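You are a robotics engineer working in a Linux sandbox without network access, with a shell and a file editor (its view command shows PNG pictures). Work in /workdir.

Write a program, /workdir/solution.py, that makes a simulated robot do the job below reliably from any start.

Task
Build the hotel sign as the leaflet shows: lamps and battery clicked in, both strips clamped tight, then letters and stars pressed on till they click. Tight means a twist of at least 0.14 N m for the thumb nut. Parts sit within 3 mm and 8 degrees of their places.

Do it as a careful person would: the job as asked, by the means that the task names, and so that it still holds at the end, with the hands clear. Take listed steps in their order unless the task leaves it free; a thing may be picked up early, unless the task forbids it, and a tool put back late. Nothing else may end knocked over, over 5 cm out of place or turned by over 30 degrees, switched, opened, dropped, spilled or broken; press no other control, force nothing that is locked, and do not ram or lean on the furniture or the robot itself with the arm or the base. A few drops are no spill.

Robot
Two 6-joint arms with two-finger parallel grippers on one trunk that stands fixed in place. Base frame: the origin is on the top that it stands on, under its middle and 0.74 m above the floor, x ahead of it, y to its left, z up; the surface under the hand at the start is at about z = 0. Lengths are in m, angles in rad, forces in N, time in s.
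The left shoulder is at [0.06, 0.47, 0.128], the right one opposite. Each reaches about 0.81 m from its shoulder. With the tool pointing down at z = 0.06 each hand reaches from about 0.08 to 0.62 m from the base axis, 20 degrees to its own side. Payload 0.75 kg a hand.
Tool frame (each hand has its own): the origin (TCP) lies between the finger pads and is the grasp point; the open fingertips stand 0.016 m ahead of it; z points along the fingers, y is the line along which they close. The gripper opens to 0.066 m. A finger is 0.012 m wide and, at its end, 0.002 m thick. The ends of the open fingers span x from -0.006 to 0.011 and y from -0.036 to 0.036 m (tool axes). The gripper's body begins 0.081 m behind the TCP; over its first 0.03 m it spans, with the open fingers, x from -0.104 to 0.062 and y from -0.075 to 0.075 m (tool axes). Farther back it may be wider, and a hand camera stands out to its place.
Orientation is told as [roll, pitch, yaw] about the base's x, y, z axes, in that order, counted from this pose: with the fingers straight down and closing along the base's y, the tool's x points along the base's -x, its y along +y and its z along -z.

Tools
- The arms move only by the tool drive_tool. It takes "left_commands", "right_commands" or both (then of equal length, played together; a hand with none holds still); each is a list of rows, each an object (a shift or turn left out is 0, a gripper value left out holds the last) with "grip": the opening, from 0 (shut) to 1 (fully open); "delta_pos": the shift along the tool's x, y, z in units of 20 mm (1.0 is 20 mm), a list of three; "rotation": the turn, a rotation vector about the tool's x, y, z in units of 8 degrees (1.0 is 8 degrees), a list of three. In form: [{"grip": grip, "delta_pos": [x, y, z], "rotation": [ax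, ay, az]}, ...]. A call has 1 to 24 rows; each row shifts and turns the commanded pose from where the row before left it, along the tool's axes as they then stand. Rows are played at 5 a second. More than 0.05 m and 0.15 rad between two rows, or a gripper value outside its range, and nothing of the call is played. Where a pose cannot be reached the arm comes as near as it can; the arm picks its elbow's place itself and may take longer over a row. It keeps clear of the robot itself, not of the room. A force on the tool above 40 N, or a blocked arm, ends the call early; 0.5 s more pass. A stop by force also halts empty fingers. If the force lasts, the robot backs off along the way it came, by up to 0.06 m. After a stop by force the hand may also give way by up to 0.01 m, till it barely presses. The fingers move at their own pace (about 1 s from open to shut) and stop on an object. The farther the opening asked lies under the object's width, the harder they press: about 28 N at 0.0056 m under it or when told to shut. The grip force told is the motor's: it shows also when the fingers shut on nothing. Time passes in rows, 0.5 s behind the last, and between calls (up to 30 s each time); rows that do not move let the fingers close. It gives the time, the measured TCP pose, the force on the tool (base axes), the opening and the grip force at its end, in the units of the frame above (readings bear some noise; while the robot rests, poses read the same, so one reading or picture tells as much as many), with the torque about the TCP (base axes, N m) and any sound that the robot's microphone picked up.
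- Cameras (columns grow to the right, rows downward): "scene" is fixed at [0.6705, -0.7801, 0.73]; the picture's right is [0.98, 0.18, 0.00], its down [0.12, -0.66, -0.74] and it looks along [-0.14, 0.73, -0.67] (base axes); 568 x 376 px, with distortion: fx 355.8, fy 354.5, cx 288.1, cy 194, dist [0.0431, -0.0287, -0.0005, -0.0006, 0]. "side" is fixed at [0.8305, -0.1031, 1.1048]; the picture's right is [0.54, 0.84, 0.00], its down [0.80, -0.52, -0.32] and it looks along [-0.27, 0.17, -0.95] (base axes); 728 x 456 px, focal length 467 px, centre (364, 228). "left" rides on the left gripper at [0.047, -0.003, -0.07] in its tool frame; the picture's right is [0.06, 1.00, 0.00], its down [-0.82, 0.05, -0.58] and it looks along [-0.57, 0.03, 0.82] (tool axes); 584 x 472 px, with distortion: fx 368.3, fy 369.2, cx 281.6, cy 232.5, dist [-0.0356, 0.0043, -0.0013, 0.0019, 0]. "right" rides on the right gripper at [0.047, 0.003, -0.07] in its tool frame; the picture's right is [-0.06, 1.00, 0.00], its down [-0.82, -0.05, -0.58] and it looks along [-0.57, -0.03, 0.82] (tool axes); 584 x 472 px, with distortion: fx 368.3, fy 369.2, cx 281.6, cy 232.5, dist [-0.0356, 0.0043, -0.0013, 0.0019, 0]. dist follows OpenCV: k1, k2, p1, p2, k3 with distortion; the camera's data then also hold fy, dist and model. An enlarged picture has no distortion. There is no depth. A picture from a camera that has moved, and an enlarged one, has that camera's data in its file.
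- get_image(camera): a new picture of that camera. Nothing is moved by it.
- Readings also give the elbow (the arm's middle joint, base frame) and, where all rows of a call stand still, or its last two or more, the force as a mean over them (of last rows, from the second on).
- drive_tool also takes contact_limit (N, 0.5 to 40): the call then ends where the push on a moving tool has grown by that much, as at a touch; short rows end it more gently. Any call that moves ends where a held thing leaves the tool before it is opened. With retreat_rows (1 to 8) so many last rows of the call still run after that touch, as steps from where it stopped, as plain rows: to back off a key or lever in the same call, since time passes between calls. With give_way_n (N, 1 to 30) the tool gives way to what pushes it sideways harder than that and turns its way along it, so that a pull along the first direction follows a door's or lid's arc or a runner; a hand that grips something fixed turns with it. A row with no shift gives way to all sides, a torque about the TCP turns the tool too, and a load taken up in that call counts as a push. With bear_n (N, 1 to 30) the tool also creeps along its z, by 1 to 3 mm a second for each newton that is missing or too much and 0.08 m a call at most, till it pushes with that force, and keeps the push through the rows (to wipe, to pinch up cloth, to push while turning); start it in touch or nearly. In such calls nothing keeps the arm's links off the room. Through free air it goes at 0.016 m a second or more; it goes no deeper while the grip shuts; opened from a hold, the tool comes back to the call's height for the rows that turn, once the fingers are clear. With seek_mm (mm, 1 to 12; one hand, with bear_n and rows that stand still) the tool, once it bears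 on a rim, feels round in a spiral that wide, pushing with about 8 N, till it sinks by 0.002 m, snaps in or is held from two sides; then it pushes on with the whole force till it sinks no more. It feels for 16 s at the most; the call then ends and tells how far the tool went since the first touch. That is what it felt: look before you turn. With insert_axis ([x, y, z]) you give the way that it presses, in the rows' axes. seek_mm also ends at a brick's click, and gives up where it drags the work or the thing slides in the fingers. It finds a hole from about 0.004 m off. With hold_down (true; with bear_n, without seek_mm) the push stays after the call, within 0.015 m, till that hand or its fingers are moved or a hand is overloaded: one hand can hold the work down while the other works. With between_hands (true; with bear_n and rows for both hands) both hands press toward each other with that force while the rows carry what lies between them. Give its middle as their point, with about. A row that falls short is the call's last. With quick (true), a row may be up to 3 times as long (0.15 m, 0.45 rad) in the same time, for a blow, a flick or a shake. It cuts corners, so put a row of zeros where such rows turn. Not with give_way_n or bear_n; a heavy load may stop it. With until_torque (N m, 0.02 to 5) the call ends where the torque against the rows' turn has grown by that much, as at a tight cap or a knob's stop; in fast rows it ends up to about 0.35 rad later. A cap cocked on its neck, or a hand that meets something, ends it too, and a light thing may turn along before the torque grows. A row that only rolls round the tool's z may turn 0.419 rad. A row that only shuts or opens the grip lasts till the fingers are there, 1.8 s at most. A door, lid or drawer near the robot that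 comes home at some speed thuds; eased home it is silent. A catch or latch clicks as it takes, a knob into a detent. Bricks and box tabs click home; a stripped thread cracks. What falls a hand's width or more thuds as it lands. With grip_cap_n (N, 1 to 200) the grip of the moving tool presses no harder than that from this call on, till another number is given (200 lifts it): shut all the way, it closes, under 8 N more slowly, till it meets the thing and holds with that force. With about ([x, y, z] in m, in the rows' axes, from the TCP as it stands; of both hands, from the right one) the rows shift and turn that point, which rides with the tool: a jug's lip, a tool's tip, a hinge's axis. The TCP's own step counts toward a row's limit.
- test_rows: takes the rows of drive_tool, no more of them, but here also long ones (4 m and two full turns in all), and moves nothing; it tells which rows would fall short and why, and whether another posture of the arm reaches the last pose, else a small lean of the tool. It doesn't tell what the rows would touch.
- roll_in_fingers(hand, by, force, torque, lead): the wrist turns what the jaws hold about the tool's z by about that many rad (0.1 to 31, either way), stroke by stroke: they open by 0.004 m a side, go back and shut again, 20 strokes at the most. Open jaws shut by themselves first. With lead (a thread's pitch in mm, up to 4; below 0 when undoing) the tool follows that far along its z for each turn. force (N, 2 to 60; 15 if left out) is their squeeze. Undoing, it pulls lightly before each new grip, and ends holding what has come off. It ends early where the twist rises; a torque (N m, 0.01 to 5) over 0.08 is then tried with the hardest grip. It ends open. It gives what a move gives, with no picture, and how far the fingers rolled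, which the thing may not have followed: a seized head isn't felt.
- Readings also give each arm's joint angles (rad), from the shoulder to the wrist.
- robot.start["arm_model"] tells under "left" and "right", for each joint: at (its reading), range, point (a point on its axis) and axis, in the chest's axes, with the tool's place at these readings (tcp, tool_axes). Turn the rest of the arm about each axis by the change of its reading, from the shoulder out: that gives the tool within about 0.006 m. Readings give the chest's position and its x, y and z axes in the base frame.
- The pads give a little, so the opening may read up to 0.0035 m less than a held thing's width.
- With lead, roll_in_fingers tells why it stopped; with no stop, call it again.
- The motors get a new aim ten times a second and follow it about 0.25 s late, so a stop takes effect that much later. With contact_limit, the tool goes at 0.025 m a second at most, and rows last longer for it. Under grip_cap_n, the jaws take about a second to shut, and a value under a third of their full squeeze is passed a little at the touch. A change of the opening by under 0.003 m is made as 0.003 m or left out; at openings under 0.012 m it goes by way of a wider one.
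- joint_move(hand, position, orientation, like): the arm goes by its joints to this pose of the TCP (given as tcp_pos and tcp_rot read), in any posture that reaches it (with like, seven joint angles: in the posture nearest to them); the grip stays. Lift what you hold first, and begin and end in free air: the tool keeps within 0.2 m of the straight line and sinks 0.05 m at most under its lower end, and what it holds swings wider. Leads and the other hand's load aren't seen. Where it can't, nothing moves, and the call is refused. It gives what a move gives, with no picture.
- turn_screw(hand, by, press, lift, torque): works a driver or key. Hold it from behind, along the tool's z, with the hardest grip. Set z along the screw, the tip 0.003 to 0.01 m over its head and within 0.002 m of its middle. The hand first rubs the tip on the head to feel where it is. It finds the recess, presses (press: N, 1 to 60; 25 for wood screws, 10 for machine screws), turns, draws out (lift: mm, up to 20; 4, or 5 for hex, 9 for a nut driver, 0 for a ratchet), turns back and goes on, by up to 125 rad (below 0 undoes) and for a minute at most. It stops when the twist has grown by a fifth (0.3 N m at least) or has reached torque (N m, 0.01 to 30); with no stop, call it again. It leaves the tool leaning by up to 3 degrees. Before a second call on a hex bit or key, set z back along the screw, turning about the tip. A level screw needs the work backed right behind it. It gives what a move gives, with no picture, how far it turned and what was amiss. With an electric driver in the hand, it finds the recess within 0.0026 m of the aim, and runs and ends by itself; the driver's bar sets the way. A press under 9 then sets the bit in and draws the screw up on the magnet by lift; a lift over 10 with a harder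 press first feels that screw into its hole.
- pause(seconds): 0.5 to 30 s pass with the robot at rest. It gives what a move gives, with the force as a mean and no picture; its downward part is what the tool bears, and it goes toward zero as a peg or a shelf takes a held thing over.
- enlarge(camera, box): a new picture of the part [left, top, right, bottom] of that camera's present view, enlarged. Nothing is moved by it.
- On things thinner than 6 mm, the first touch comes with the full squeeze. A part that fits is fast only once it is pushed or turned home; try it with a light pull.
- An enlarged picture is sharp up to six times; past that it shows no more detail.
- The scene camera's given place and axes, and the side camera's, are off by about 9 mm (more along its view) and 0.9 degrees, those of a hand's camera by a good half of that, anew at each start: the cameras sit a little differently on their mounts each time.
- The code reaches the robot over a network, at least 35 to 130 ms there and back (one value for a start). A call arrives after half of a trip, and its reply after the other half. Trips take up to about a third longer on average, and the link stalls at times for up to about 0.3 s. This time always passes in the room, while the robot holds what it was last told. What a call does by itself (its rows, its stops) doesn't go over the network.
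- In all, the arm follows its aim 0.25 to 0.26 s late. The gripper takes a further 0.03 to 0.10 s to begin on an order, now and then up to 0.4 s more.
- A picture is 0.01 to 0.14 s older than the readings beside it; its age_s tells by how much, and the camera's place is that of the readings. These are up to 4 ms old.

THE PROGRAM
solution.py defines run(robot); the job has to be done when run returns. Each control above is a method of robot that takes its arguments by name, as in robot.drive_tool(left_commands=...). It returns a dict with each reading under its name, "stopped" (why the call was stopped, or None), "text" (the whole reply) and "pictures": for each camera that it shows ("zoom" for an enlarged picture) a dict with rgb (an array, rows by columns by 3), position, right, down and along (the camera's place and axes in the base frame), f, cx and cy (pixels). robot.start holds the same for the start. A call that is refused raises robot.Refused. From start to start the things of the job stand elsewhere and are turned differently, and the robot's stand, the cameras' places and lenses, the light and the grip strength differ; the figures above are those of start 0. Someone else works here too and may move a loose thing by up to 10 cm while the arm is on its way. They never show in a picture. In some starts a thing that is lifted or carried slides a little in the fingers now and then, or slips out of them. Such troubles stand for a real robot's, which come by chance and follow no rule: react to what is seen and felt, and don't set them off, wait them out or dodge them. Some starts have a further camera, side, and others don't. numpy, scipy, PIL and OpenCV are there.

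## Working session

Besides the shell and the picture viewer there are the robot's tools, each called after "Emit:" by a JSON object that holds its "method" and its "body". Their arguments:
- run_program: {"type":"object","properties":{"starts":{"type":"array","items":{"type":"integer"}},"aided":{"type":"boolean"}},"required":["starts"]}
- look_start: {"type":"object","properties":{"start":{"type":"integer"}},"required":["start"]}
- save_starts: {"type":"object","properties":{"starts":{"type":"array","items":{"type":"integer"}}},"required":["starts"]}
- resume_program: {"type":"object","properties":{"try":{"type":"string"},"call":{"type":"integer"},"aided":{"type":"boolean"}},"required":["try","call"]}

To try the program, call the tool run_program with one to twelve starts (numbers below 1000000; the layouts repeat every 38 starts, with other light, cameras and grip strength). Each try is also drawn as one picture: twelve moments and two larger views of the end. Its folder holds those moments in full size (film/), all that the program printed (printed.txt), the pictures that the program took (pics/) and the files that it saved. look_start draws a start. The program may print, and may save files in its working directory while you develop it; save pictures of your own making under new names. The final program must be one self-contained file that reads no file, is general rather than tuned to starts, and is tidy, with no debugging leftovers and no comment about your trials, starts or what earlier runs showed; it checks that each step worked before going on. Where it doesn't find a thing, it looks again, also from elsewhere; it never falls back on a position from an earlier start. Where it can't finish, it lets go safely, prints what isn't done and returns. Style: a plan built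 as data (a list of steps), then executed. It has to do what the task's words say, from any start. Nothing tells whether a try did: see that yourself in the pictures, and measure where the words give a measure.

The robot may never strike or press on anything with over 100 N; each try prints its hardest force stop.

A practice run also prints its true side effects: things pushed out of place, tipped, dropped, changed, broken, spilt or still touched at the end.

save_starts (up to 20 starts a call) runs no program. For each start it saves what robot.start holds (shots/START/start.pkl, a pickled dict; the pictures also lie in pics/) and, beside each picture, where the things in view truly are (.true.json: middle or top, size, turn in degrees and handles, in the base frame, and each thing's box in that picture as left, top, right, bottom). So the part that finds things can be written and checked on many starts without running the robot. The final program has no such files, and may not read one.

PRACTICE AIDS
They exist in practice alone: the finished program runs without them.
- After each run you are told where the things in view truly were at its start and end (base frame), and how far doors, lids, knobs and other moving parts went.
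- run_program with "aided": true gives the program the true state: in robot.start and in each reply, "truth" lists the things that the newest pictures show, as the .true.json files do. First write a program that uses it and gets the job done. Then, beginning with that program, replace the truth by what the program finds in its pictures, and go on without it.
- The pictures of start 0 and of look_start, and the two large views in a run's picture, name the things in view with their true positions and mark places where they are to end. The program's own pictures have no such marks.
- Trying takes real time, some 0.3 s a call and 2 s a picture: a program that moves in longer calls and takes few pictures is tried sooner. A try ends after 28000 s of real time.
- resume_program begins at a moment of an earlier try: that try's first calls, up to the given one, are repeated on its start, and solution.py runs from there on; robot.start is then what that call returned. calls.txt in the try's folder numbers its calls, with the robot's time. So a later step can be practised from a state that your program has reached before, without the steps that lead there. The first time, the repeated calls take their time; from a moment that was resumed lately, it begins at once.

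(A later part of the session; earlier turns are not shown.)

```bash
cd /workdir; cat src/d_models.py src/e_hand.py
```

```text
# ---------------------------------------------------------------- the kit (mm; z = 0 is a thing's underside)

FLOOR, BED, RIM, STRIP, BAR = 6.2, 6.9, 22, 5, 8
ROW, END = 35, 131
LAMP_PLACES = ((-76, -ROW), (0, -ROW), (76, -ROW), (-30, ROW))
BATTERY_PLACE = (62, ROW)
LETTER_X = dict(zip("HOTEL", (-92, -46, 0, 46, 92)))
STAR_X = (-60, 0, 60)
OUTLINES = {
    "H": [(-17, -20), (-7, -20), (-7, -4.5), (7, -4.5), (7, -20), (17, -20),
          (17, 20), (7, 20), (7, 4.5), (-7, 4.5), (-7, 20), (-17, 20)],
    "O": box(-17, 17, -20, 20, 6),
    "T": [(-5, -20), (5, -20), (5, 10), (17, 10), (17, 20), (-17, 20), (-17, 10), (-5, 10)],
    "E": [(-17, -20), (17, -20), (17, -11), (-7, -11), (-7, -4.5), (12, -4.5),
          (12, 4.5), (-7, 4.5), (-7, 11), (17, 11), (17, 20), (-17, 20)],
    "L": [(-17, -20), (17, -20), (17, -10), (-7, -10), (-7, 20), (-17, 20)],
}
O_HOLE = box(-7, 7, -11, 11)[::-1]
LETTERING = (
    [(-25.7, -5), (-18, -5), (-18, -3), (-23.1, -3), (-23.1, 5), (-25.7, 5)],
    [(-17.2, -5), (-9, -5), (-9, -3), (-14.7, -3), (-14.7, -0.8), (-9.5, -0.8), (-9.5, 1), (-14.7, 1),
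     (-14.7, 3), (-9.1, 3), (-9.1, 5), (-17.2, 5)],
    [(-8, -5), (-3, -5), (-0.3, -3.7), (1, -1.2), (1, 1.2), (-0.3, 3.7), (-3, 5), (-8, 5)],
    [(-5.5, 3), (-3.2, 2.9), (-1.7, 1.2), (-1.7, -1.2), (-3.2, -2.9), (-5.5, -3)],
    [(9, -5.2), (11.5, -4.3), (12.6, -1.8), (11.6, 0.9), (8, 1.8), (12, 2.8), (9.3, 5.1), (6.4, 3.8),
     (5.2, 0), (6.3, -4)],
    [(20, -5), (22.7, -5), (26.1, 5), (23.6, 5), (21.4, -2.6), (19.1, 5), (16.6, 5)],
)


def case_shape():
    s = Shape(3).prism(box(-142, 142, -61, 61), 6, RIM, DARK, crease=0.2, foot=0.5, weight=0.4)
    for side in (-1, 1):
        channel = box(-121, 121, ROW * side - 22, ROW * side + 22)
        s.prism(channel[::-1], FLOOR, RIM, DARK, crease=0.3, foot=0).mark(channel, FLOOR, LIGHT)
        for y in (ROW * side - 6, ROW * side + 6):
            s.mark(box(-118, 118, y - 1.5, y + 1.5), FLOOR, ORANGE)
    for (x, y), half in [(p, 12) for p in LAMP_PLACES] + [(BATTERY_PLACE, 19)]:
        for k in (-half, half):
            s.prism(ring(x + k, y, 2.5, 10), FLOOR, FLOOR + 6, DARK, crease=0, step=1)
    for outline in LETTERING:
        s.mark(outline, RIM, LIGHT, step=1)
    for x in (-END, END):
        s.prism(ring(x, 0, 2.9, 10), RIM, 46.5, LIGHT, step=1.5)
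        for y in (-ROW, ROW):
            s.prism(ring(x, y, 2.5, 10), RIM, 35, ANY, weight=0.5, step=1.5)
    return s


def letter_shape(letter):
    s = Shape(1.2).prism(OUTLINES[letter], 0, 14, RED)
    return s.prism(O_HOLE, 0, 14, RED) if letter == "O" else s


def lamp_shape():
    s = Shape(1.2).prism(box(-21, 21, -9, 9, 3), 0, 12, WHITE)
    for x in (-13, 0, 13):
        s.mark(ring(x, 0, 4, 16), 12.3, YELLOW)
    return s


def battery_shape():
    s = Shape(1.2).prism(box(-28, 28, -14, 14, 3), 0, 15, (-0.55, 0, 0.85))
    for row in s.rows:
        row[12:15] *= abs(row[0]) > 8.2 * MM
    for k in (-1, 1):
        s.edge((8.2 * k, -14, 15), (8.2 * k, 14, 15), UP, (-k, 0, 0), BLUE, printed=True)
    return s


def bar_shape(colour, hole):
    s = Shape(1.5).prism(box(-10, 10, -58, 58), 0, BAR, colour)
    for y in (-ROW, 0, ROW):
        s.mark(ring(0, y, 3.5, 16), BAR, hole)
    return s


def strip_shape(colour, hole):
    s = Shape(2).prism(box(-141, 141, -25, 25), 0, STRIP, colour)
    for x in (-END, END):
        s.mark(ring(x, 0, 3.4, 16), STRIP, hole)
    return s


def letter_strip_shape():
    s = strip_shape(WHITE, DARK).mark(O_HOLE + (LETTER_X["O"], 0), STRIP, PINK, step=1.5)
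    for letter, x in LETTER_X.items():
        outline = box(-17, 17, -20, 20) if letter == "O" else np.array(OUTLINES[letter])
        s.mark(outline + (x, 0), STRIP, PINK, step=1.5)
    return s


def star_strip_shape():
    s = strip_shape(BLUE, ANY)
    for x in STAR_X:
        s.mark(ring(x, 0, 19.8, 10, 9.8), STRIP, (0.8, 0.5, -0.3), step=1.2)
    return s


def board_shape(rails=()):
    s = Shape(5).prism(box(-150, 150, -125, 125), 0, 6, (0.8, 0.1, -0.9), crease=0, foot=0.3)
    for x, y in rails:
        s.solid(box(x - 5, x + 5, -120, y), 16)
    return s


def leaflet_shape():
    """The card in its own plane: its rim and its two large pictures of the sign."""
    s, middle, scale = Shape(3).solid(box(0, 1, 0, 1), 0), np.array([101.4, 46.4]), 0.568
    s.mark(box(-210, 210, 0, 297), 0, LIGHT, step=6).mark(box(33, 168.7, 40.4, 78.8), 0, DARK)
    s.mark([(-161, 62), (-47, 41.7), (-35.5, 62.5), (-153, 82.2)], 0, DARK)
    s.edge((-174.4, 38.4, 0), (-44.5, 13.4, 0), UP, (-0.19, -0.98, 0), DARK, printed=True)
    for letter, x in LETTER_X.items():
        s.mark(middle + scale * (np.array(OUTLINES[letter]) + (x, -ROW)), 0, (0, -0.7, -0.7), weight=0.3)
    for x in STAR_X:
        s.mark(middle + scale * ring(x, ROW, 20, 10, 10), 0, ORANGE, weight=0.3)
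    return s


def finger_shape(opening):
    """The edges of the two fingers in the tool's frame; the opening is in mm."""
    s = Shape(1).solid(box(0, 1, 0, 1), -1000)
    for k in (-1, 1):
        front, back, heel, ridge = ((x, k * (opening / 2 + y), z) for x, y, z in FINGER)
        s.edge(front, back, -UP, (0, -k, 0), DARK, printed=True, step=0.7)
        s.edge(back, heel, -UP, (0, -k, 0), DARK, printed=True)
        s.edge(front, ridge, -UP, (1, 0, 0), DARK, printed=True)
    return s.done()


RAILED = ("letter strip", "star strip", "bar")
TRAY = board_shape(((-110, 120), (-25, 120), (100, 20))).done()
FINGER = ((9.2, 0, 15.5), (-1.1, 0, 15.5), (-15, 3.65, -25), (15.1, 14.1, -15))
TIP = np.array([4.0, 0, 15.5]) * MM
SHAPES = {
    "case": case_shape().done(),
    "leaflet": leaflet_shape().done(),
    "board": board_shape().done(),
    "lamp": lamp_shape().done(),
    "battery": battery_shape().done(),
    "letter strip": letter_strip_shape().done(),
    "star strip": star_strip_shape().done(),
    "bar": bar_shape(WHITE, DARK).done(),
    "nut": Shape(1).prism(ring(0, 0, 10.9, 24), 0, 14, DARK).mark(ring(0, 0, 3.5, 16), 14, ANY).done(),
    "star": Shape(1.2).prism(ring(0, 0, 19, 10, 9.5), 0, 12, ANY, crease=1).done(),
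    **{letter: letter_shape(letter).done() for letter in OUTLINES},
}

# A bar is bright while it lies, but mirrors dark things when it is handled.
HANDLED = {**SHAPES, "bar": bar_shape(ANY, ANY).done()}


# ---------------------------------------------------------------- arms

OPEN = 66 * MM
JOINTS = [0, 1, 3, 4, 5, 6]
LOW = np.array([-3.0, -1.0, 0.16, -3.0, 0.25, -3.0])
HIGH = np.array([3.0, 1.39, 2.5, 3.0, 2.17, 3.0])
STIFFNESS, FRICTION = np.array([80.0, 230, 400, 25, 100, 8]), 8.0
CREEP = np.array([[0, 0, -4.7, 0, 0.5, 0], [0, 0, 6.1, 2.2, 3.5, 2.8], [0, 0, -1.3, -1.0, -0.9, -1.2]]) * 0.001
SLACK = np.array([[-2, -45, -10, -2, -4, -3], [2, -6, 2, 2, 4, 3]]) * 0.001


def tool_at(tip, yaw, lean=0.0):
    """The tool's frame with the fingertips at tip; a lean above 0 swings the camera overhead."""
    R = rz(yaw) @ DOWN @ ry(lean)
    return frame(R, np.asarray(tip, float) - R @ TIP)


def above(T, height):
    """The tool drawn back from T: straight up at first, then along its fingers."""
    return shifted(T, UP * height - max(height - 0.03, 0) * T[..., :3, 2] * (1, 1, 0))


def gripper_points():
    """Points on the shut gripper, the finger that each rides on, and the margin that it stands for."""
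    rows = []
    for z in (15.5, 11, 6, 0, -7, -15, -25, -38, -52, -66):
        back = 15.5 - z
        for x in np.linspace(-1.1 - 0.34 * back, 9.2 + 0.2 * back, 3):
            rows += [(x, k * (2.2 + 0.39 * back), z, k, (back > 12) + 2 * (back > 35)) for k in (-1, 1)]
    rows += [(x, 0, 15.5, k, 0) for x in (-1.1, 9.2) for k in (-1, 1)]
    rows += [(x, y, -81, 0, 4) for x in np.linspace(-104, 62, 8) for y in np.linspace(-75, 75, 7)]
    rows += [(x, y, -58, 0, 3) for x in (40, 52, 64) for y in (-22, -8, 8, 22)]
    rows = np.array(rows)
    return rows[:, :3] * MM, rows[:, 3:4], rows[:, 4].astype(int)


GRIPPER = gripper_points()


class Hand:
    """An arm. q is what its joints read, aim what they were told, and error what has to be
    added to q to give the tool's true pose; lag is how far they stay behind going down and up."""

    def __init__(self, robot, name):
        self.robot, self.name = robot, name
        model, picture = robot.start["arm_model"][name], robot.start["pictures"][name]
        point, chest = np.array(model["point"]), UP * robot.start["chest position"][2]
        self.shoulder = point[1] + chest
        self.links = norm(point[3] - point[1]), norm(point[5] - point[3]), norm(model["tcp"] - point[5])
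        q = self.ik(frame(np.array(model["tool_axes"]).T, model["tcp"] + chest))
        self.zero = q - np.array(model["at"])[JOINTS] * self.signs(q, model)
        self.sign = self.signs(q, model)
        self.heard = ""
        self.read(robot.start)
        self.aim, self.way, self.synced = self.q.copy(), np.zeros(6), False
        self.lag = SLACK.copy()
        self.error, self.side = np.zeros(6), np.sign(self.shoulder[1])
        self.load, self.hold, self.held, self.support, self.parked = None, None, 0.0, 0.0, False
        self.mount = self.find_mount(picture)

    def signs(self, q, model):
        axes = self.jacobian(q)[3:].T @ self.fk(q)[:3, :3].T
        return np.sign((axes * np.array(model["axis"])[JOINTS]).sum(1))

    def find_mount(self, picture):
        """The camera's true place on the gripper, from where the fingers show in its picture."""
        told = inv(self.tcp) @ View.told(picture)
        view = View(picture, told)
        view.rgb = 16 * np.sqrt(np.maximum(view.rgb, 0))
        fit = view.track(finger_shape(self.width / MM), np.eye(4), carry(spread(6, 0.35), inv(told)))
        return inv(fit.pose) @ told

    def read(self, reply):
        name = self.name
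        self.reply = reply
        turn = Rotation.from_euler("xyz", reply[name + "_tcp_rot"]).as_matrix()
        self.tcp = frame(turn @ DOWN, reply[name + "_tcp_pos"])
        self.q = self.zero + self.sign * np.array(reply[name + "_joint angles"])[JOINTS]
        self.width = reply[name + "_width"]
        self.force = np.array(reply.get(name + "_mean force", reply[name + "_force"]))
        self.torque = reply[name + "_moment"][2]
        self.heard += reply.get("heard", "")

    # kinematics

    def ik(self, T):
        a, b, c = self.links
        x, y, z = np.moveaxis(T[..., :3, 3] - c * T[..., :3, 2] - self.shoulder, -1, 0)
        waist, out = np.arctan2(y, x), np.hypot(x, y)
        elbow = np.arccos(np.clip((out ** 2 + z ** 2 - a * a - b * b) / (2 * a * b), -1, 1))
        shoulder = np.arctan2(out, z) - np.arctan2(b * np.sin(elbow), a + b * np.cos(elbow))
        M = ry(-shoulder - elbow) @ rz(-waist) @ T[..., :3, :3]
        return stack(waist, shoulder, elbow, np.arctan2(M[..., 1, 2], M[..., 0, 2]),
                     np.arccos(np.clip(M[..., 2, 2], -1, 1)), np.arctan2(M[..., 2, 1], -M[..., 2, 0]))

    def fk(self, q):
        a, b, c = self.links
        q = np.moveaxis(q, -1, 0)
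        upper = rz(q[0]) @ ry(q[1])
        fore = upper @ ry(q[2])
        R = fore @ rz(q[3]) @ ry(q[4]) @ rz(q[5])
        return frame(R, self.shoulder + a * upper[..., 2] + b * fore[..., 2] + c * R[..., 2])

    def spheres(self, q):
        """Middles and radii of spheres that enclose the arm's links."""
        upper = rz(q[..., 0]) @ ry(q[..., 1])
        elbow = self.shoulder + self.links[0] * upper[..., 2]
        knee = self.shoulder + 0.3 * (upper @ ry(-math.atan2(0.06, 0.3)))[..., 2]
        wrist = elbow + self.links[1] * (upper @ ry(q[..., 2]))[..., 2]
        tool = self.fk(q)
        chain = ((self.shoulder, knee, np.linspace(0.4, 1, 11), 0.034), (knee, elbow, (0.5, 1), 0.05),
                 (elbow, wrist, (0.08, 0.16), 0.045), (elbow, wrist, np.linspace(0.25, 1, 10), 0.036),
                 (wrist, tool[..., :3, 3], (0.15, 0.3, 0.45), 0.04))
        middles = [a + t * (b - a) for a, b, steps, _ in chain for t in steps]
        return np.stack(middles, -2), np.array([r for _, _, steps, r in chain for _ in steps])

    def jacobian(self, q):
        T = self.fk(q)
        return np.array([offset(T, moved) / 1e-5 for moved in self.fk(q + 1e-5 * np.eye(6))]).T

    def joints_for(self, T):
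        return np.clip(self.ik(T) - self.error, LOW, HIGH)

    def strain(self, T):
        """How badly a pose suits the arm: 0 at ease, about 1 nearly stretched, infinite out of reach."""
        exact = self.ik(T)
        q = exact - self.error
        room = np.minimum(np.minimum(q - LOW, HIGH - q).min(-1), exact[..., 2] - 0.15)
        cost = np.maximum(0.9 - exact[..., 2], 0) ** 2 * 3 + np.maximum(0.12 - room, 0) * 8
        return np.where(room > 0, cost, np.inf)

    @property
    def pose(self):
        return self.fk(self.q + self.error)

    @property
    def tip(self):
        return apply(self.pose, TIP)

    # moving

    def jump(self, q):
        """Go by the joints; this also sets anew what they were told."""
        T = self.fk(q)
        reading = np.zeros(7)
        reading[JOINTS] = (q - self.zero) * self.sign
        turn = Rotation.from_matrix(T[:3, :3] @ DOWN).as_euler("xyz")
        try:
            self.read(self.robot.joint_move(hand=self.name, position=T[:3, 3].tolist(),
                                            orientation=turn.tolist(), like=reading.tolist()))
        except self.robot.Refused:
            return self.play([q])
        self.aim, self.way, self.synced = q.copy(), np.sign(q - self.aim), not self.reply["stopped"]
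        return self.reply

    def play(self, aims, grip=None, **options):
        """Send the joints through these aims, in as many rows as that takes."""
        rows, last = [], self.aim
        for aim in aims:
            most = 0.4 if np.array_equal(aim[:5], last[:5]) else 0.13
            for count in range(1, 200):
                poses = self.fk(np.linspace(last, aim, count + 1))
                steps = np.array(list(map(offset, poses, poses[1:])))
                if (np.linalg.norm(steps.reshape(-1, 2, 3), axis=2) < (0.04, most)).all() \
                        and np.abs(aim - last).max() < 0.4 * count:
                    break
            for step in steps:
                step = (step / np.repeat([0.02, 8 * DEG], 3)).round(6).tolist()
                rows.append({"delta_pos": step[:3], "rotation": step[3:]})
                if grip is not None:
                    rows[-1]["grip"] = float(np.clip(grip / OPEN, 0, 1))
            self.way = np.where(np.abs(aim - last) > 0.0005, np.sign(aim - last), self.way)
            last = aim
        self.aim = np.array(last)
        for i in range(0, len(rows), 24):
            self.read(self.robot.drive_tool(**{self.name + "_commands": rows[i:i + 24]}, **options))
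            if self.reply["stopped"]:
                self.aim, self.synced = self.q + self.lag.mean(0), False
                break
        return self.reply

    def glide(self, *poses, step=0.03, grip=None, **options):
        """Move the tool along straight lines through these poses, making up for the joints' friction."""
        before, path = self.q, [self.q]
        for start, end in zip((self.pose,) + poses, poses):
            d = offset(start, end)
            count = math.ceil(max(norm(d[:3]) / step, norm(d[3:]) / 0.1) - 1e-6)
            path += [self.joints_for(start @ nudge(d * (i + 1) / count)) for i in range(count)]
        aims, lag = [], self.aim - self.q
        for a, b in zip(path, path[1:]):
            lag = np.where(np.abs(b - a) * len(path) < 0.001, lag, np.where(b > a, self.lag[1], self.lag[0]))
            aims.append(b + lag)
        reply = self.play(aims, grip, **options)
        moved = self.q[1] - before[1]
        if self.synced and not options and abs(moved) > 0.003 and moved * (path[-1] - path[-2])[1] > 0:
            way = int(moved > 0)
            self.lag[way, 1] += 0.5 * np.clip(self.aim[1] - self.q[1] - self.lag[way, 1], -0.008, 0.008)
        return reply

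    def levers(self, point):
        """How each joint shifts a point that rides with the tool, and turns the tool (base axes)."""
        J, T = self.jacobian(self.q + self.error), self.pose
        turn = T[:3, :3] @ J[3:]
        return np.vstack([T[:3, :3] @ J[:3] - skew(point - T[:3, 3]) @ turn, turn])

    def inch(self, point, shift, turn=0.0):
        """Shift a point that rides with the tool and turn the tool about the upright, by the wrist and,
        for height, the elbow: waist and shoulder stick too much for small steps, so they are left at rest."""
        ways = [0, 1, 2, 5] if abs(shift[2]) > 2 * MM else [0, 1, 5]
        step, lag = np.zeros(6), self.aim - self.q
        step[-len(ways):] = np.linalg.solve(self.levers(point)[ways, -len(ways):], np.r_[shift, 0, 0, turn][ways])
        lag = np.where(np.abs(step) > 0.001, CREEP[0] + CREEP[1] * np.sign(step) + CREEP[2] * self.way + 0.37 * lag, lag)
        aim = self.q + step + np.r_[self.lag.mean(0)[:2], lag[2:]]
        return self.play([aim, aim])

    def bear(self, point, force, turn):
        """Tell the joints what it takes to meet this force at a point that rides with the tool, and to turn
        the tool about that point. A part of the force goes into the big joints' friction and spares the wrist."""
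        J, share = self.levers(point), np.repeat([1, max(1 - FRICTION / norm(force), 0)], 3)
        aim = self.q + self.lag.mean(0) + np.linalg.solve(J, np.r_[0, 0, 0, turn]) - J[:3].T @ force * share / STIFFNESS
        count = math.ceil(norm(offset(self.fk(self.aim), self.fk(aim))[:3]) / 0.01)
        return self.play(list(np.linspace(self.aim, aim, count + 1)[1:]) + [aim] * 3)

    def roll(self, angle, **options):
        aim = np.r_[self.aim[:5], angle]
        return self.play([aim] * 3, **options)

    def grip(self, opening, **options):
        return self.play([self.aim], opening, **options)

    def spread(self):
        if self.width < OPEN - 4 * MM:
            self.grip(OPEN)

    def look(self):
        reply = self.robot.get_image(camera=self.name)
        self.heard += reply.get("heard", "")
        view = View(reply["pictures"][self.name], self.pose @ self.mount)
        front, back, heel, ridge = np.array(FINGER) + (0, self.width / MM / 2, 0)
        outline = np.array([ridge + (ridge - front) * 0.6, front, back, heel + (heel - back) * 0.5])
        for k in (-1, 1):
            uv, side = view.pixels(outline * (MM, k * MM, MM), self.pose), view.c[0] + k * 2000
            cv2.fillPoly(view.free, [np.round(np.vstack([uv, (side, 2000), (side, uv[0, 1])])).astype(np.int32)], 0)
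        view.free = cv2.erode(view.free, np.ones((5, 5)))
        return view


class Calibration:
    """Learns the errors of both arms' joints from their views of the case, which lies level."""

    def __init__(self, hands):
        self.state, self.doubt, self.known = np.zeros(15), np.zeros((15, 15)), False
        self.part = {hand: slice(6 * i, 6 * i + 6) for i, hand in enumerate(hands)}
        self.last = {hand: hand.q for hand in hands}
        for hand, own in self.part.items():
            hand.error = self.state[own]
            J = hand.jacobian(hand.ik(tool_at((0.42, 0.55 * hand.shoulder[1], 0.05), 0)))[:3]
            self.doubt[own, own] = np.linalg.inv(np.eye(6) / (3 * DEG) ** 2 + J.T @ J / (6 * MM) ** 2)

    def learn(self, hand, view, fit, touched=True):
        """Take in one fit of the case, set the view's camera right and return the case's pose."""
        seen, own = inv(view.camera) @ fit.pose, self.part[hand]
        self.doubt[own, own] += np.eye(6) * (0.0008 + 0.004 * norm(hand.q - self.last[hand])) ** 2
        self.doubt[12:, 12:] += touched * np.diag([1.5 * MM, 1.5 * MM, 0.5 * DEG]) ** 2
        self.last[hand], noise = hand.q, 6 * fit.cov + spread(0.3, 0.15)

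        def miss(x):
            return offset(hand.fk(hand.q + x[own]) @ hand.mount @ seen, flat(x[12], x[13], 0, x[14]))

        for fresh in (not self.known, True):
            start, doubt = self.state.copy(), self.doubt.copy()
            if fresh:
                start[12:], doubt[12:], doubt[:, 12:] = np.r_[fit.pose[:2, 3], yaw_of(fit.pose)], 0, 0
                doubt[12:, 12:] = np.diag([0.1, 0.1, 1.0]) ** 2
            x = start
            for _ in range(3):
                r = miss(x)
                H = np.array([(miss(x + 1e-5 * e) - r) / 1e-5 for e in np.eye(15)]).T
                r = r + H @ (start - x)
                S = np.linalg.inv(H @ doubt @ H.T + noise)
                x = start - doubt @ H.T @ S @ r
            if r @ S @ r < 25:
                self.state[:], self.doubt, self.known = x, doubt - doubt @ H.T @ S @ H @ doubt, True
                break
        view.camera = hand.pose @ hand.mount
        return view.camera @ seen

    def unsure(self, hand, T):
        """Covariance of the pose T of a thing at rest as this hand's camera will find it."""
        J, own = hand.jacobian(hand.q + hand.error), self.part[hand]
        return carry(J @ self.doubt[own, own] @ J.T, inv(hand.pose) @ T)
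```

```bash
cd /workdir; cat src/f_world.py src/g_scout.py
```

```text
# ---------------------------------------------------------------- what stands where

AREA = (0.10, 0.80, -0.72, 0.68)
COUNT = {"case": 1, "leaflet": 1, "board": 2, "star strip": 1, "letter strip": 1, "bar": 2,
         "battery": 1, "nut": 2, "lamp": 4, **dict.fromkeys("HOTEL", 1), "star": 3}
SYMMETRY = {"board": 2, "bar": 2, "battery": 2, "lamp": 2, "H": 2, "O": 2, "star": 5, "nut": 6}
LOOKALIKES = {"case": ((0, math.pi),), "star strip": ((0, math.pi), (0.06, 0), (-0.06, 0))}
FURNITURE = ("case", "leaflet", "board")
MARGINS = (1, 2, 4, 7, 11, 14)
LEVEL = spread((3, 3, 1.5), (0.7, 0.7, 4))
TILTED = spread((2, 2, 3), (12, 12, 4))
TOPPLED = 50 * DEG


def leaning(x, y, yaw):
    """The frame of the leaflet with the middle of its lower edge at x, y."""
    return flat(x, y, 3 * MM, yaw) @ frame(rz(TURN / 4) @ rx(60 * DEG))


def level(T, z=None):
    return flat(*T[:2, 3], T[2, 3] if z is None else z, yaw_of(T))


class Thing:
    def __init__(self, kind, pose):
        self.kind, self.pose, self.origin, self.shape, self.misses = kind, pose, pose, HANDLED[kind], 0

    @property
    def middle(self):
        return apply(self.pose, UP * self.shape.top / 2)

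    def hull(self, view):
        return cv2.convexHull(view.pixels(self.shape.point, self.pose).astype(np.float32))


class Relief:
    """The height of everything on the table, on a grid of 1 mm, widened by each of the margins."""

    STEP = 0.25 * MM

    def __init__(self, things):
        self.corner = np.array(AREA[::2])
        size = np.round((np.array(AREA[1::2]) - self.corner) / MM).astype(int)
        height = np.zeros(size[::-1], np.float32)
        for thing in things:
            T, shape = thing.pose, thing.shape
            if tilt_of(T) < 5 * DEG:
                M = np.c_[T[:2, :2] * shape.CELL, T[:2, :2] @ shape.corner + T[:2, 3] - self.corner] / MM
                layer = cv2.warpAffine(shape.height, M, tuple(size), flags=cv2.INTER_NEAREST, borderValue=-1)
                np.maximum(height, layer + np.float32(T[2, 3]), out=height)
            elif thing.kind != "leaflet":
                P = apply(T, shape.point)
                hull = cv2.convexHull(np.round((P[:, :2] - self.corner) / MM).astype(np.int32))
                np.maximum(height, cv2.fillConvexPoly(np.zeros_like(height), hull, P[:, 2].max()), out=height)
        height = cv2.convertScaleAbs(height, alpha=1 / self.STEP)
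        self.maps = np.array([height] + [cv2.dilate(height, disc(r)) for r in MARGINS])
        self.leaflets = [inv(t.pose) for t in things if t.kind == "leaflet"]

    def height(self, P, margin=-1):
        j, i = np.moveaxis(np.round((P[..., :2] - self.corner) / MM).astype(int), -1, 0)
        return self.STEP * self.maps[margin + 1, i.clip(0, self.maps.shape[1] - 1), j.clip(0, self.maps.shape[2] - 1)]

    def from_leaflet(self, P):
        gap = np.full(P.shape[:-1], np.inf)
        for T in self.leaflets:
            local = apply(T, P)
            gap = np.minimum(gap, np.linalg.norm(local - local.clip((-0.21, 0, -0.01), (0.21, 0.297, 0)), axis=-1))
        return gap

    def gaps(self, hand, T, opening):
        """How far the gripper stays above the table's things, with three margins, and how far
        gripper and arm stay from the leaflet."""
        points, finger, margin = GRIPPER
        P = apply(T, points) + finger * (T[:, :3, 1] * np.reshape(opening, (-1, 1)) / 2)[:, None]
        bottom = P[..., 2] - np.take(MARGINS, margin) * 0.4 * MM
        over = [(bottom - self.height(P, np.minimum(margin + k, 5))).min(-1) for k in range(3)]
        middles, radii = hand.spheres(hand.ik(T))
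        beside = np.minimum(self.from_leaflet(P).min(-1) - 5 * MM, (self.from_leaflet(middles) - radii).min(-1))
        return over, beside

    def cost(self, hand, T, opening, wary=6 * MM):
        """How awkward each of these poses of the tool is; infinite where it can't be taken."""
        shape = T.shape[:-2]
        T, opening = T.reshape(-1, 4, 4), np.broadcast_to(opening, shape).ravel()
        cost = hand.strain(T)
        reached = np.flatnonzero(np.isfinite(cost))
        for part in (reached[i:i + 300] for i in range(0, len(reached), 300)):
            over, beside = self.gaps(hand, T[part], opening[part])
            extra = 0.5 * (over[1] < -MM) + 0.3 * (over[2] < -MM) + 40 * np.maximum(wary + 0.015 - beside, 0)
            cost[part] += np.where((over[0] < -MM) | (beside < wary), np.inf, extra)
        return cost.reshape(shape)


class World:
    def __init__(self):
        self.things, self.built, self.reliefs = [], [], {}

    def of(self, kind):
        return [t for t in self.things if t.kind == kind]

    def build(self, built):
        """Note which parts are on the case, each with its seat."""
        self.built, shape = built, case_shape()
        for kind, seat in built:
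            shape.add(SHAPES[kind], seat)
        self.of("case")[0].shape = shape.done()

    def mark_tray(self):
        """The board that the strips lie on has rails."""
        for board in self.of("board"):
            for strip in self.of("star strip"):
                x, y, _ = apply(inv(board.pose), strip.pose[:3, 3])
                if abs(x) < 0.15 and abs(y) < 0.125 and board.shape is not TRAY:
                    board.shape, board.pose = TRAY, board.pose @ flat(0, 0, 0, math.pi * (y > 0))

    def relief(self, *without):
        things = [t for t in self.things if t not in without]
        key = tuple((t.shape, t.pose.round(3).tobytes()) for t in things)
        relief = self.reliefs.pop(key, None) or Relief(things)
        self.reliefs = dict(list(self.reliefs.items())[-3:] + [(key, relief)])
        return relief

    def ground(self):
        return self.relief(*(t for t in self.things if t.kind not in FURNITURE))

    def floor(self, kind, T):
        """The height at which a thing of this kind comes to lie at T."""
        if kind in FURNITURE:
            return 0.0
        P = apply(T, SHAPES[kind].point)
        return float(np.percentile(self.ground().height(P if kind in RAILED else (P + 3 * T[:3, 3]) / 4), 97))

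    def settle(self, view, kind, T, cov):
        """Fit a loose thing that is near T as one that lies level, or else tilted or on its side."""
        shape = SHAPES[kind]
        if kind == "leaflet":
            return view.track(shape, T, cov + spread(2, 1))
        pivot, eye = flat(0, 0, -shape.top), view.camera[:3, 3]
        ray = apply(T, UP * shape.top / 2) + UP * shape.top / 2 - eye
        rest = level(T)
        for _ in range(2):
            z = self.floor(kind, rest)
            rest = flat(*(eye + ray * (z + shape.top - eye[2]) / ray[2])[:2], z, yaw_of(T))
        fit = view.track(shape, rest, cov + carry(LEVEL, pivot), 2)
        tilted = 5 * DEG < tilt_of(T) < TOPPLED
        if kind in FURNITURE + RAILED[:2] or not 0.25 * (not tilted) <= fit.support < 0.9:
            return fit
        others = []
        if tilted or fit.support < 0.7 or self.uneven(kind, fit.pose):
            others += [view.track(shape, S, cov + carry(TILTED, pivot), 3) for S in [fit.pose] + [T] * tilted]
        if kind in ("lamp", "battery"):
            for k in (-1, 1):
                roll = frame(rx(k * TURN / 4), (0, k * shape.top / 2, shape.high[1]))
                others.append(view.track(shape, level(fit.pose, z) @ roll, carry(cov + LEVEL + spread(2, 0), roll), 3))
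        others = [f for f in others if f.evidence > 1.15 * fit.evidence and tilt_of(f.pose) > 5 * DEG and f.pose[2, 3] > -5 * MM]
        return max(others, key=lambda f: f.support + 0.04 * f.pose[:3, 2] @ T[:3, 2], default=fit)

    def uneven(self, kind, T):
        """Whether there is an edge or another thing here that a thing could be propped on."""
        size = norm(SHAPES[kind].high)
        others = (t for t in self.things if t.kind not in FURNITURE)
        beside = any(0.012 < norm(t.pose[:2, 3] - T[:2, 3]) < size + min(norm(t.shape.high), 0.03) for t in others)
        return beside or np.ptp(self.ground().height(apply(T, SHAPES[kind].point * 1.4))) > 2 * MM

    def guesses(self, view, kind, shape=None):
        """Places in a picture where a thing of this kind may be, each with a score."""
        shape, fold = shape or SHAPES[kind], SYMMETRY.get(kind, 1)
        if kind == "leaflet":
            plans = (Plan(view, leaning(x, 0, a * DEG), (-0.6, 0.6, -0.15, 0.4), 4 * MM)
                     for x, a in zip(*every((0.26, 0.29, 0.32, 0.35, 0.38), (-14, 0, 14))))
            found = [g for plan in plans for g in plan.search(shape, 0, np.arange(-9, 10, 3) * DEG, 1, 100)]
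            return [(s, leaning(*(T[:3, 3] - T[:3, 1] * (T[2, 3] - 3 * MM) / T[2, 1])[:2], yaw_of(T) - TURN / 4))
                    for s, T in sorted(found, key=lambda g: -g[0])[:3]]
        radius = norm(shape.high - shape.low) / 2
        cell = 1.5 * MM if radius < 0.1 else 4 * MM
        z, height = {"case": (14 * MM, 14 * MM), "board": (6 * MM, 6 * MM)}.get(kind, (19 * MM, shape.top))
        if (z, cell) not in view.plans:
            view.plans[z, cell] = Plan(view, flat(0, 0, z), AREA, cell)
        count = math.ceil(TURN / fold * radius / (2.5 * cell))
        return view.plans[z, cell].search(shape, height, np.arange(count) * TURN / fold / count, 8,
                                          50 if radius < 0.1 else 110)

    def find(self, views, wanted, doubt=spread(0, 0), anywhere=False):
        """Look in these pictures for so many more things of each kind, and note them."""
        guesses = []
        for view in views:
            guesses += [(score, kind, view, T) for kind in wanted if wanted[kind] > 0 for score, T in self.guesses(view, kind)
                        if score > 0.3 and not self.taken(view, kind, T, anywhere)]
            view.plans.clear()
        fits, tried = [], dict.fromkeys(wanted, 0)
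        for score, kind, view, T in sorted(guesses, key=lambda g: -g[0]):
            if tried[kind] < 4 + 3 * wanted[kind]:
                tried[kind] += 1
                fit = self.settle(view, kind, T, doubt)
                for x, yaw in LOOKALIKES.get(kind, ()):
                    other = self.settle(view, kind, fit.pose @ flat(x, 0, 0, yaw), doubt)
                    fit = other if other.support > fit.support and other.evidence > 0.7 * fit.evidence else fit
                whole = fit.share > 0.3 if kind in FURNITURE else fit.share > 0.6 and fit.pose[2, 3] > -8 * MM
                if fit.support > 0.6 and whole:
                    fits.append((fit.support * min(fit.share, 1) ** 0.35 * fit.evidence ** 0.15, kind, view, fit))
        wanted, found = dict(wanted), []
        for _, kind, view, fit in sorted(fits, key=lambda f: -f[0]):
            if wanted[kind] > 0 and not self.taken(view, kind, fit.pose, anywhere):
                wanted[kind] -= 1
                found.append(Thing(kind, fit.pose))
                self.things.append(found[-1])
                found[-1].fit = fit
        return found

    def check(self, view):
        """Correct the loose things that a picture shows, and forget those that it should show but doesn't."""
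        for thing in [t for t in self.things if t.kind not in ("case", "leaflet")]:
            if view.usable(view.pixels(thing.shape.point, thing.pose)).mean() > (0.4 if thing.kind == "board" else 0.8):
                fit = self.settle(view, thing.kind, thing.pose, spread(2, 2))
                if fit.support > 0.55:
                    thing.pose = fit.pose
                else:
                    self.things.remove(thing)

    def taken(self, view, kind, T, anywhere):
        """Whether something known already shows where this thing would be."""
        uv = tuple(view.pixels(UP * SHAPES[kind].top, T))
        if kind in ("case", "leaflet"):
            return False
        if kind == "board":
            return any(norm(t.pose[:3, 3] - T[:3, 3]) < 0.25 for t in self.things if t.kind in ("board", "case"))
        others = [t for t in self.things if t.kind != "board" and not (anywhere and t.kind == "case")]
        others += [Thing(kind, case.pose @ seat) for case in self.of("case") for like, seat in self.built if like == kind]
        return any(cv2.pointPolygonTest(t.hull(view), uv, True) > -4 for t in others)


# ---------------------------------------------------------------- getting about and looking round

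class Trouble(Exception):
    """Something did not go as it should; the step may be tried again."""


class OutOfReach(Trouble):
    """The case has to stand elsewhere for this step."""


CLEAR = 0.075
LOOKOUTS = ((0.52, 0.30, 0.42), (0.60, 0.18, 0.30), (0.60, 0.40, 0.30), (0.40, 0.38, 0.30), (0.40, 0.14, 0.30))


class Scout:
    """Moves the hands through free air and keeps the picture of the world up to date."""

    def __init__(self, robot):
        self.robot, self.world = robot, World()
        self.hands = self.left, self.right = Hand(robot, "left"), Hand(robot, "right")
        self.calibration = Calibration(self.hands)
        self.expected = dict(COUNT)

    @property
    def case(self):
        return self.world.of("case")[0]

    def missing(self, *kinds):
        return {kind: self.expected[kind] - len(self.world.of(kind)) for kind in kinds or self.expected}

    # moving

    def headroom(self, hand, path):
        """The least room that a hand and its load have along a path of joint angles."""
        relief = self.world.relief(hand.load)
        q = np.vstack([np.linspace(a, b, 4 + int(14 * np.abs(b - a).max())) for a, b in zip(path, path[1:])])
        T = hand.fk(q + hand.error)
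        over, beside = relief.gaps(hand, T, hand.width)
        room = np.minimum(over[2] - 0.012, beside - 0.006)
        if hand.load:
            P = apply(T @ hand.hold, hand.load.shape.point[::7])
            room = np.minimum(room, np.minimum(P[..., 2] - relief.height(P, 5), relief.from_leaflet(P)).min(-1) - 0.012)
        return room.min() - min(room[0], room[-1], 0)

    def travel(self, hand, T):
        """Take a hand to T by its joints, raising the arm on the way as far as is needed."""
        for other in self.hands:
            if other is not hand:
                self.park(other)
        self.swing(hand, T)

    def swing(self, hand, T):
        self.rise(hand)
        start, goal, paths = hand.q, hand.joints_for(T), []
        for lift in (0, 0.08, 0.16, 0.3, 0.5):
            up = np.array([0, -lift, 0, 0, 0, 0])
            paths += [[start, goal]] if not lift else [[start, goal + up, goal], [start, start + up, goal],
                                                        [start, start + up, goal + up, goal]]
        for q in max(paths, key=lambda path: min(self.headroom(hand, path), -1e-4))[1:]:
            q, hand.parked = np.clip(q, LOW, HIGH), False
            if hand.jump(q + hand.lag.mean(0))["stopped"] and norm(hand.q - q) > 0.1:
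                raise Trouble("the arm was stopped on its way")

    def rise(self, hand, height=CLEAR):
        start, way = hand.pose, height - hand.tip[2]
        if way > 0.008:
            hand.glide(above(start, min(way, 0.03)), above(start, way))

    def park(self, hand):
        if not hand.parked:
            self.swing(hand, tool_at((0.37, 0.45 * hand.side, 0.22), hand.side * -0.3))
            hand.parked = True

    # looking

    def viewpoint(self, hand, point, distance, slant=0.0, heading=None):
        """A pose from which the hand's camera has this point in its view."""
        yaw, lean, far = every(np.arange(24) * 15 * DEG, np.arange(-15, 41, 5) * DEG, (1, 1.2, 1.5))
        T = tool_at((0, 0, 0), yaw, lean)
        camera = T @ hand.mount
        ray = camera[:, :3, :3] @ unit(np.array([0, -0.1, 1]))
        T = shifted(T, np.asarray(point) - (distance * far)[:, None] * ray - camera[:, :3, 3])
        cost = 3 * np.abs(np.arccos(-ray[:, 2]) - slant) + 4 * (far - 1) + 0.2 * np.abs(hand.ik(T) - hand.q).max(1)
        cost += 0.4 * self.world.relief().cost(hand, T, OPEN, 0.025)
        cost += np.where(apply(T, TIP[None])[:, 0, 2] < CLEAR, np.inf, 0)
        if heading is not None:
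            cost += 2 * np.abs(wrap(yaw - heading))
        return T[cost.argmin()] if np.isfinite(cost.min()) else None

    def peek(self, hand, point, distance, slant=0.0, heading=None):
        """Go and take a picture of a point; a list with that picture, or an empty one."""
        T = self.viewpoint(hand, point, distance, slant, heading)
        if T is None:
            return []
        self.travel(hand, T)
        hand.spread()
        return [hand.look()]

    def see_case(self, hand, view, doubt=spread((3, 3, 0.5), (0.3, 0.3, 1)), touched=True, anew=True):
        """Find the case in a picture, anew if it has been moved, and learn from it."""
        case = self.case
        unsure = self.calibration.unsure(hand, case.pose)
        fit = view.track(case.shape, case.pose, doubt + unsure)
        if anew and fit.support < 0.62:
            starts = [case.pose] + [T for _, T in self.world.guesses(view, case.kind, case.shape)[:3]]
            starts += [T @ flat(0, 0, 0, math.pi) for T in starts[1:]]
            wide = spread((8, 8, 1), (0.3, 0.3, 3)) + unsure
            other = max((view.track(case.shape, level(T, 0), wide) for T in starts), key=lambda f: f.support * f.share ** 0.3)
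            fit = other if other.support > max(fit.support + 0.08, 0.6) else fit
        if fit.support < 0.5:
            return None
        seen = self.calibration.learn(hand, view, fit, touched)
        case.pose = level(seen, 0)
        return seen

    def calibrate(self, hand):
        heading = math.atan2(*(self.case.pose[:3, 3] - hand.shoulder)[1::-1])
        seen = 0
        for distance, slant, turn in ((0.25, 30, 0.9), (0.22, 45, 0), (0.25, 30, -0.9), (0.3, 15, 1.6), (0.3, 15, -1.6)):
            if seen < 3:
                for view in self.peek(hand, self.case.pose[:3, 3], distance, slant * DEG, heading + turn * hand.side):
                    seen += self.see_case(hand, view, touched=False) is not None
        if seen < 2:
            raise Trouble(f"the {hand.name} hand's camera can't make out the case")

    def find_case(self):
        for hand in (self.right, self.left):
            for y in (-0.04, -0.16, 0.08):
                for view in self.peek(hand, (0.52, y, 0), 0.36, 20 * DEG):
                    if self.world.find([view], {"case": 1}, spread((5, 5, 8), (4, 4, 0))):
                        return self.see_case(hand, view, spread(8, 3))
        raise Trouble("the case is nowhere to be seen")

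    def find_leaflet(self, hand):
        """The arms pass close over the leaflet's corners, so its place has to be known well."""
        world = self.world
        rough = world.of("leaflet")
        middle = np.mean([apply(t.pose, (0, 0.06, 0)) for t in rough], 0)
        for shift in (0, 0.12, -0.12):
            views = self.peek(hand, middle + (0, shift, 0), 0.36, 15 * DEG)
            if world.find(views, {"leaflet": 1}, spread((10, 4, 4), 1.5)):
                world.things = [t for t in world.things if t not in rough]
                return

    def find_all(self, views, anywhere=False):
        world = self.world
        world.find(views, self.missing("board"), spread((3, 3, 1), 1))
        world.find(views, self.missing(*RAILED[:2]), spread((3, 3, 8), 0), anywhere)
        world.mark_tray()
        world.find(views, {kind: n for kind, n in self.missing().items() if kind not in FURNITURE}, anywhere=anywhere)

    def nearer(self, point):
        return min(self.hands, key=lambda hand: norm(point - hand.shoulder))

    def hunt(self, kind, near, tries):
        """Look for a missing thing from ever more places, beginning with those near a point."""
        places = [np.r_[near[:2], 0]] + list(stack(*every((0.3, 0.42, 0.54, 0.66), np.arange(-0.54, 0.55, 0.12)), 0))
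        for k, place in enumerate(sorted(places, key=lambda p: norm(p - places[0]))[:tries]):
            if self.missing(kind)[kind] > 0:
                self.find_all(self.peek(self.nearer(place), place, 0.25, 15 * DEG * (k % 2)), anywhere=tries > 12)

    def home(self, kind):
        """The middle of the board on which a kind is handed out."""
        tray = kind in RAILED + ("battery", "nut")
        boards = [t.pose[:3, 3] for t in self.world.of("board") if (t.shape is TRAY) == tray]
        return boards[0] if boards else self.case.pose[:3, 3]

    def survey(self):
        world = self.world
        if not world.find([View(self.robot.start["pictures"]["scene"])], {"leaflet": 1}, spread((12, 8, 8), 2)):
            world.things += [Thing("leaflet", leaning(x, y, 0)) for x in (0.29, 0.35) for y in (-0.17, 0.17)]
        self.find_case()
        for hand in (self.right, self.left):
            self.calibrate(hand)
            if hand is self.right:
                self.find_leaflet(hand)
            self.find_all([view for x, y, distance in LOOKOUTS
                           for view in self.peek(hand, (x, y * hand.side, 0), distance)])
        for kind in self.expected:
            if kind not in FURNITURE:
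                self.hunt(kind, self.home(kind), 10)
```

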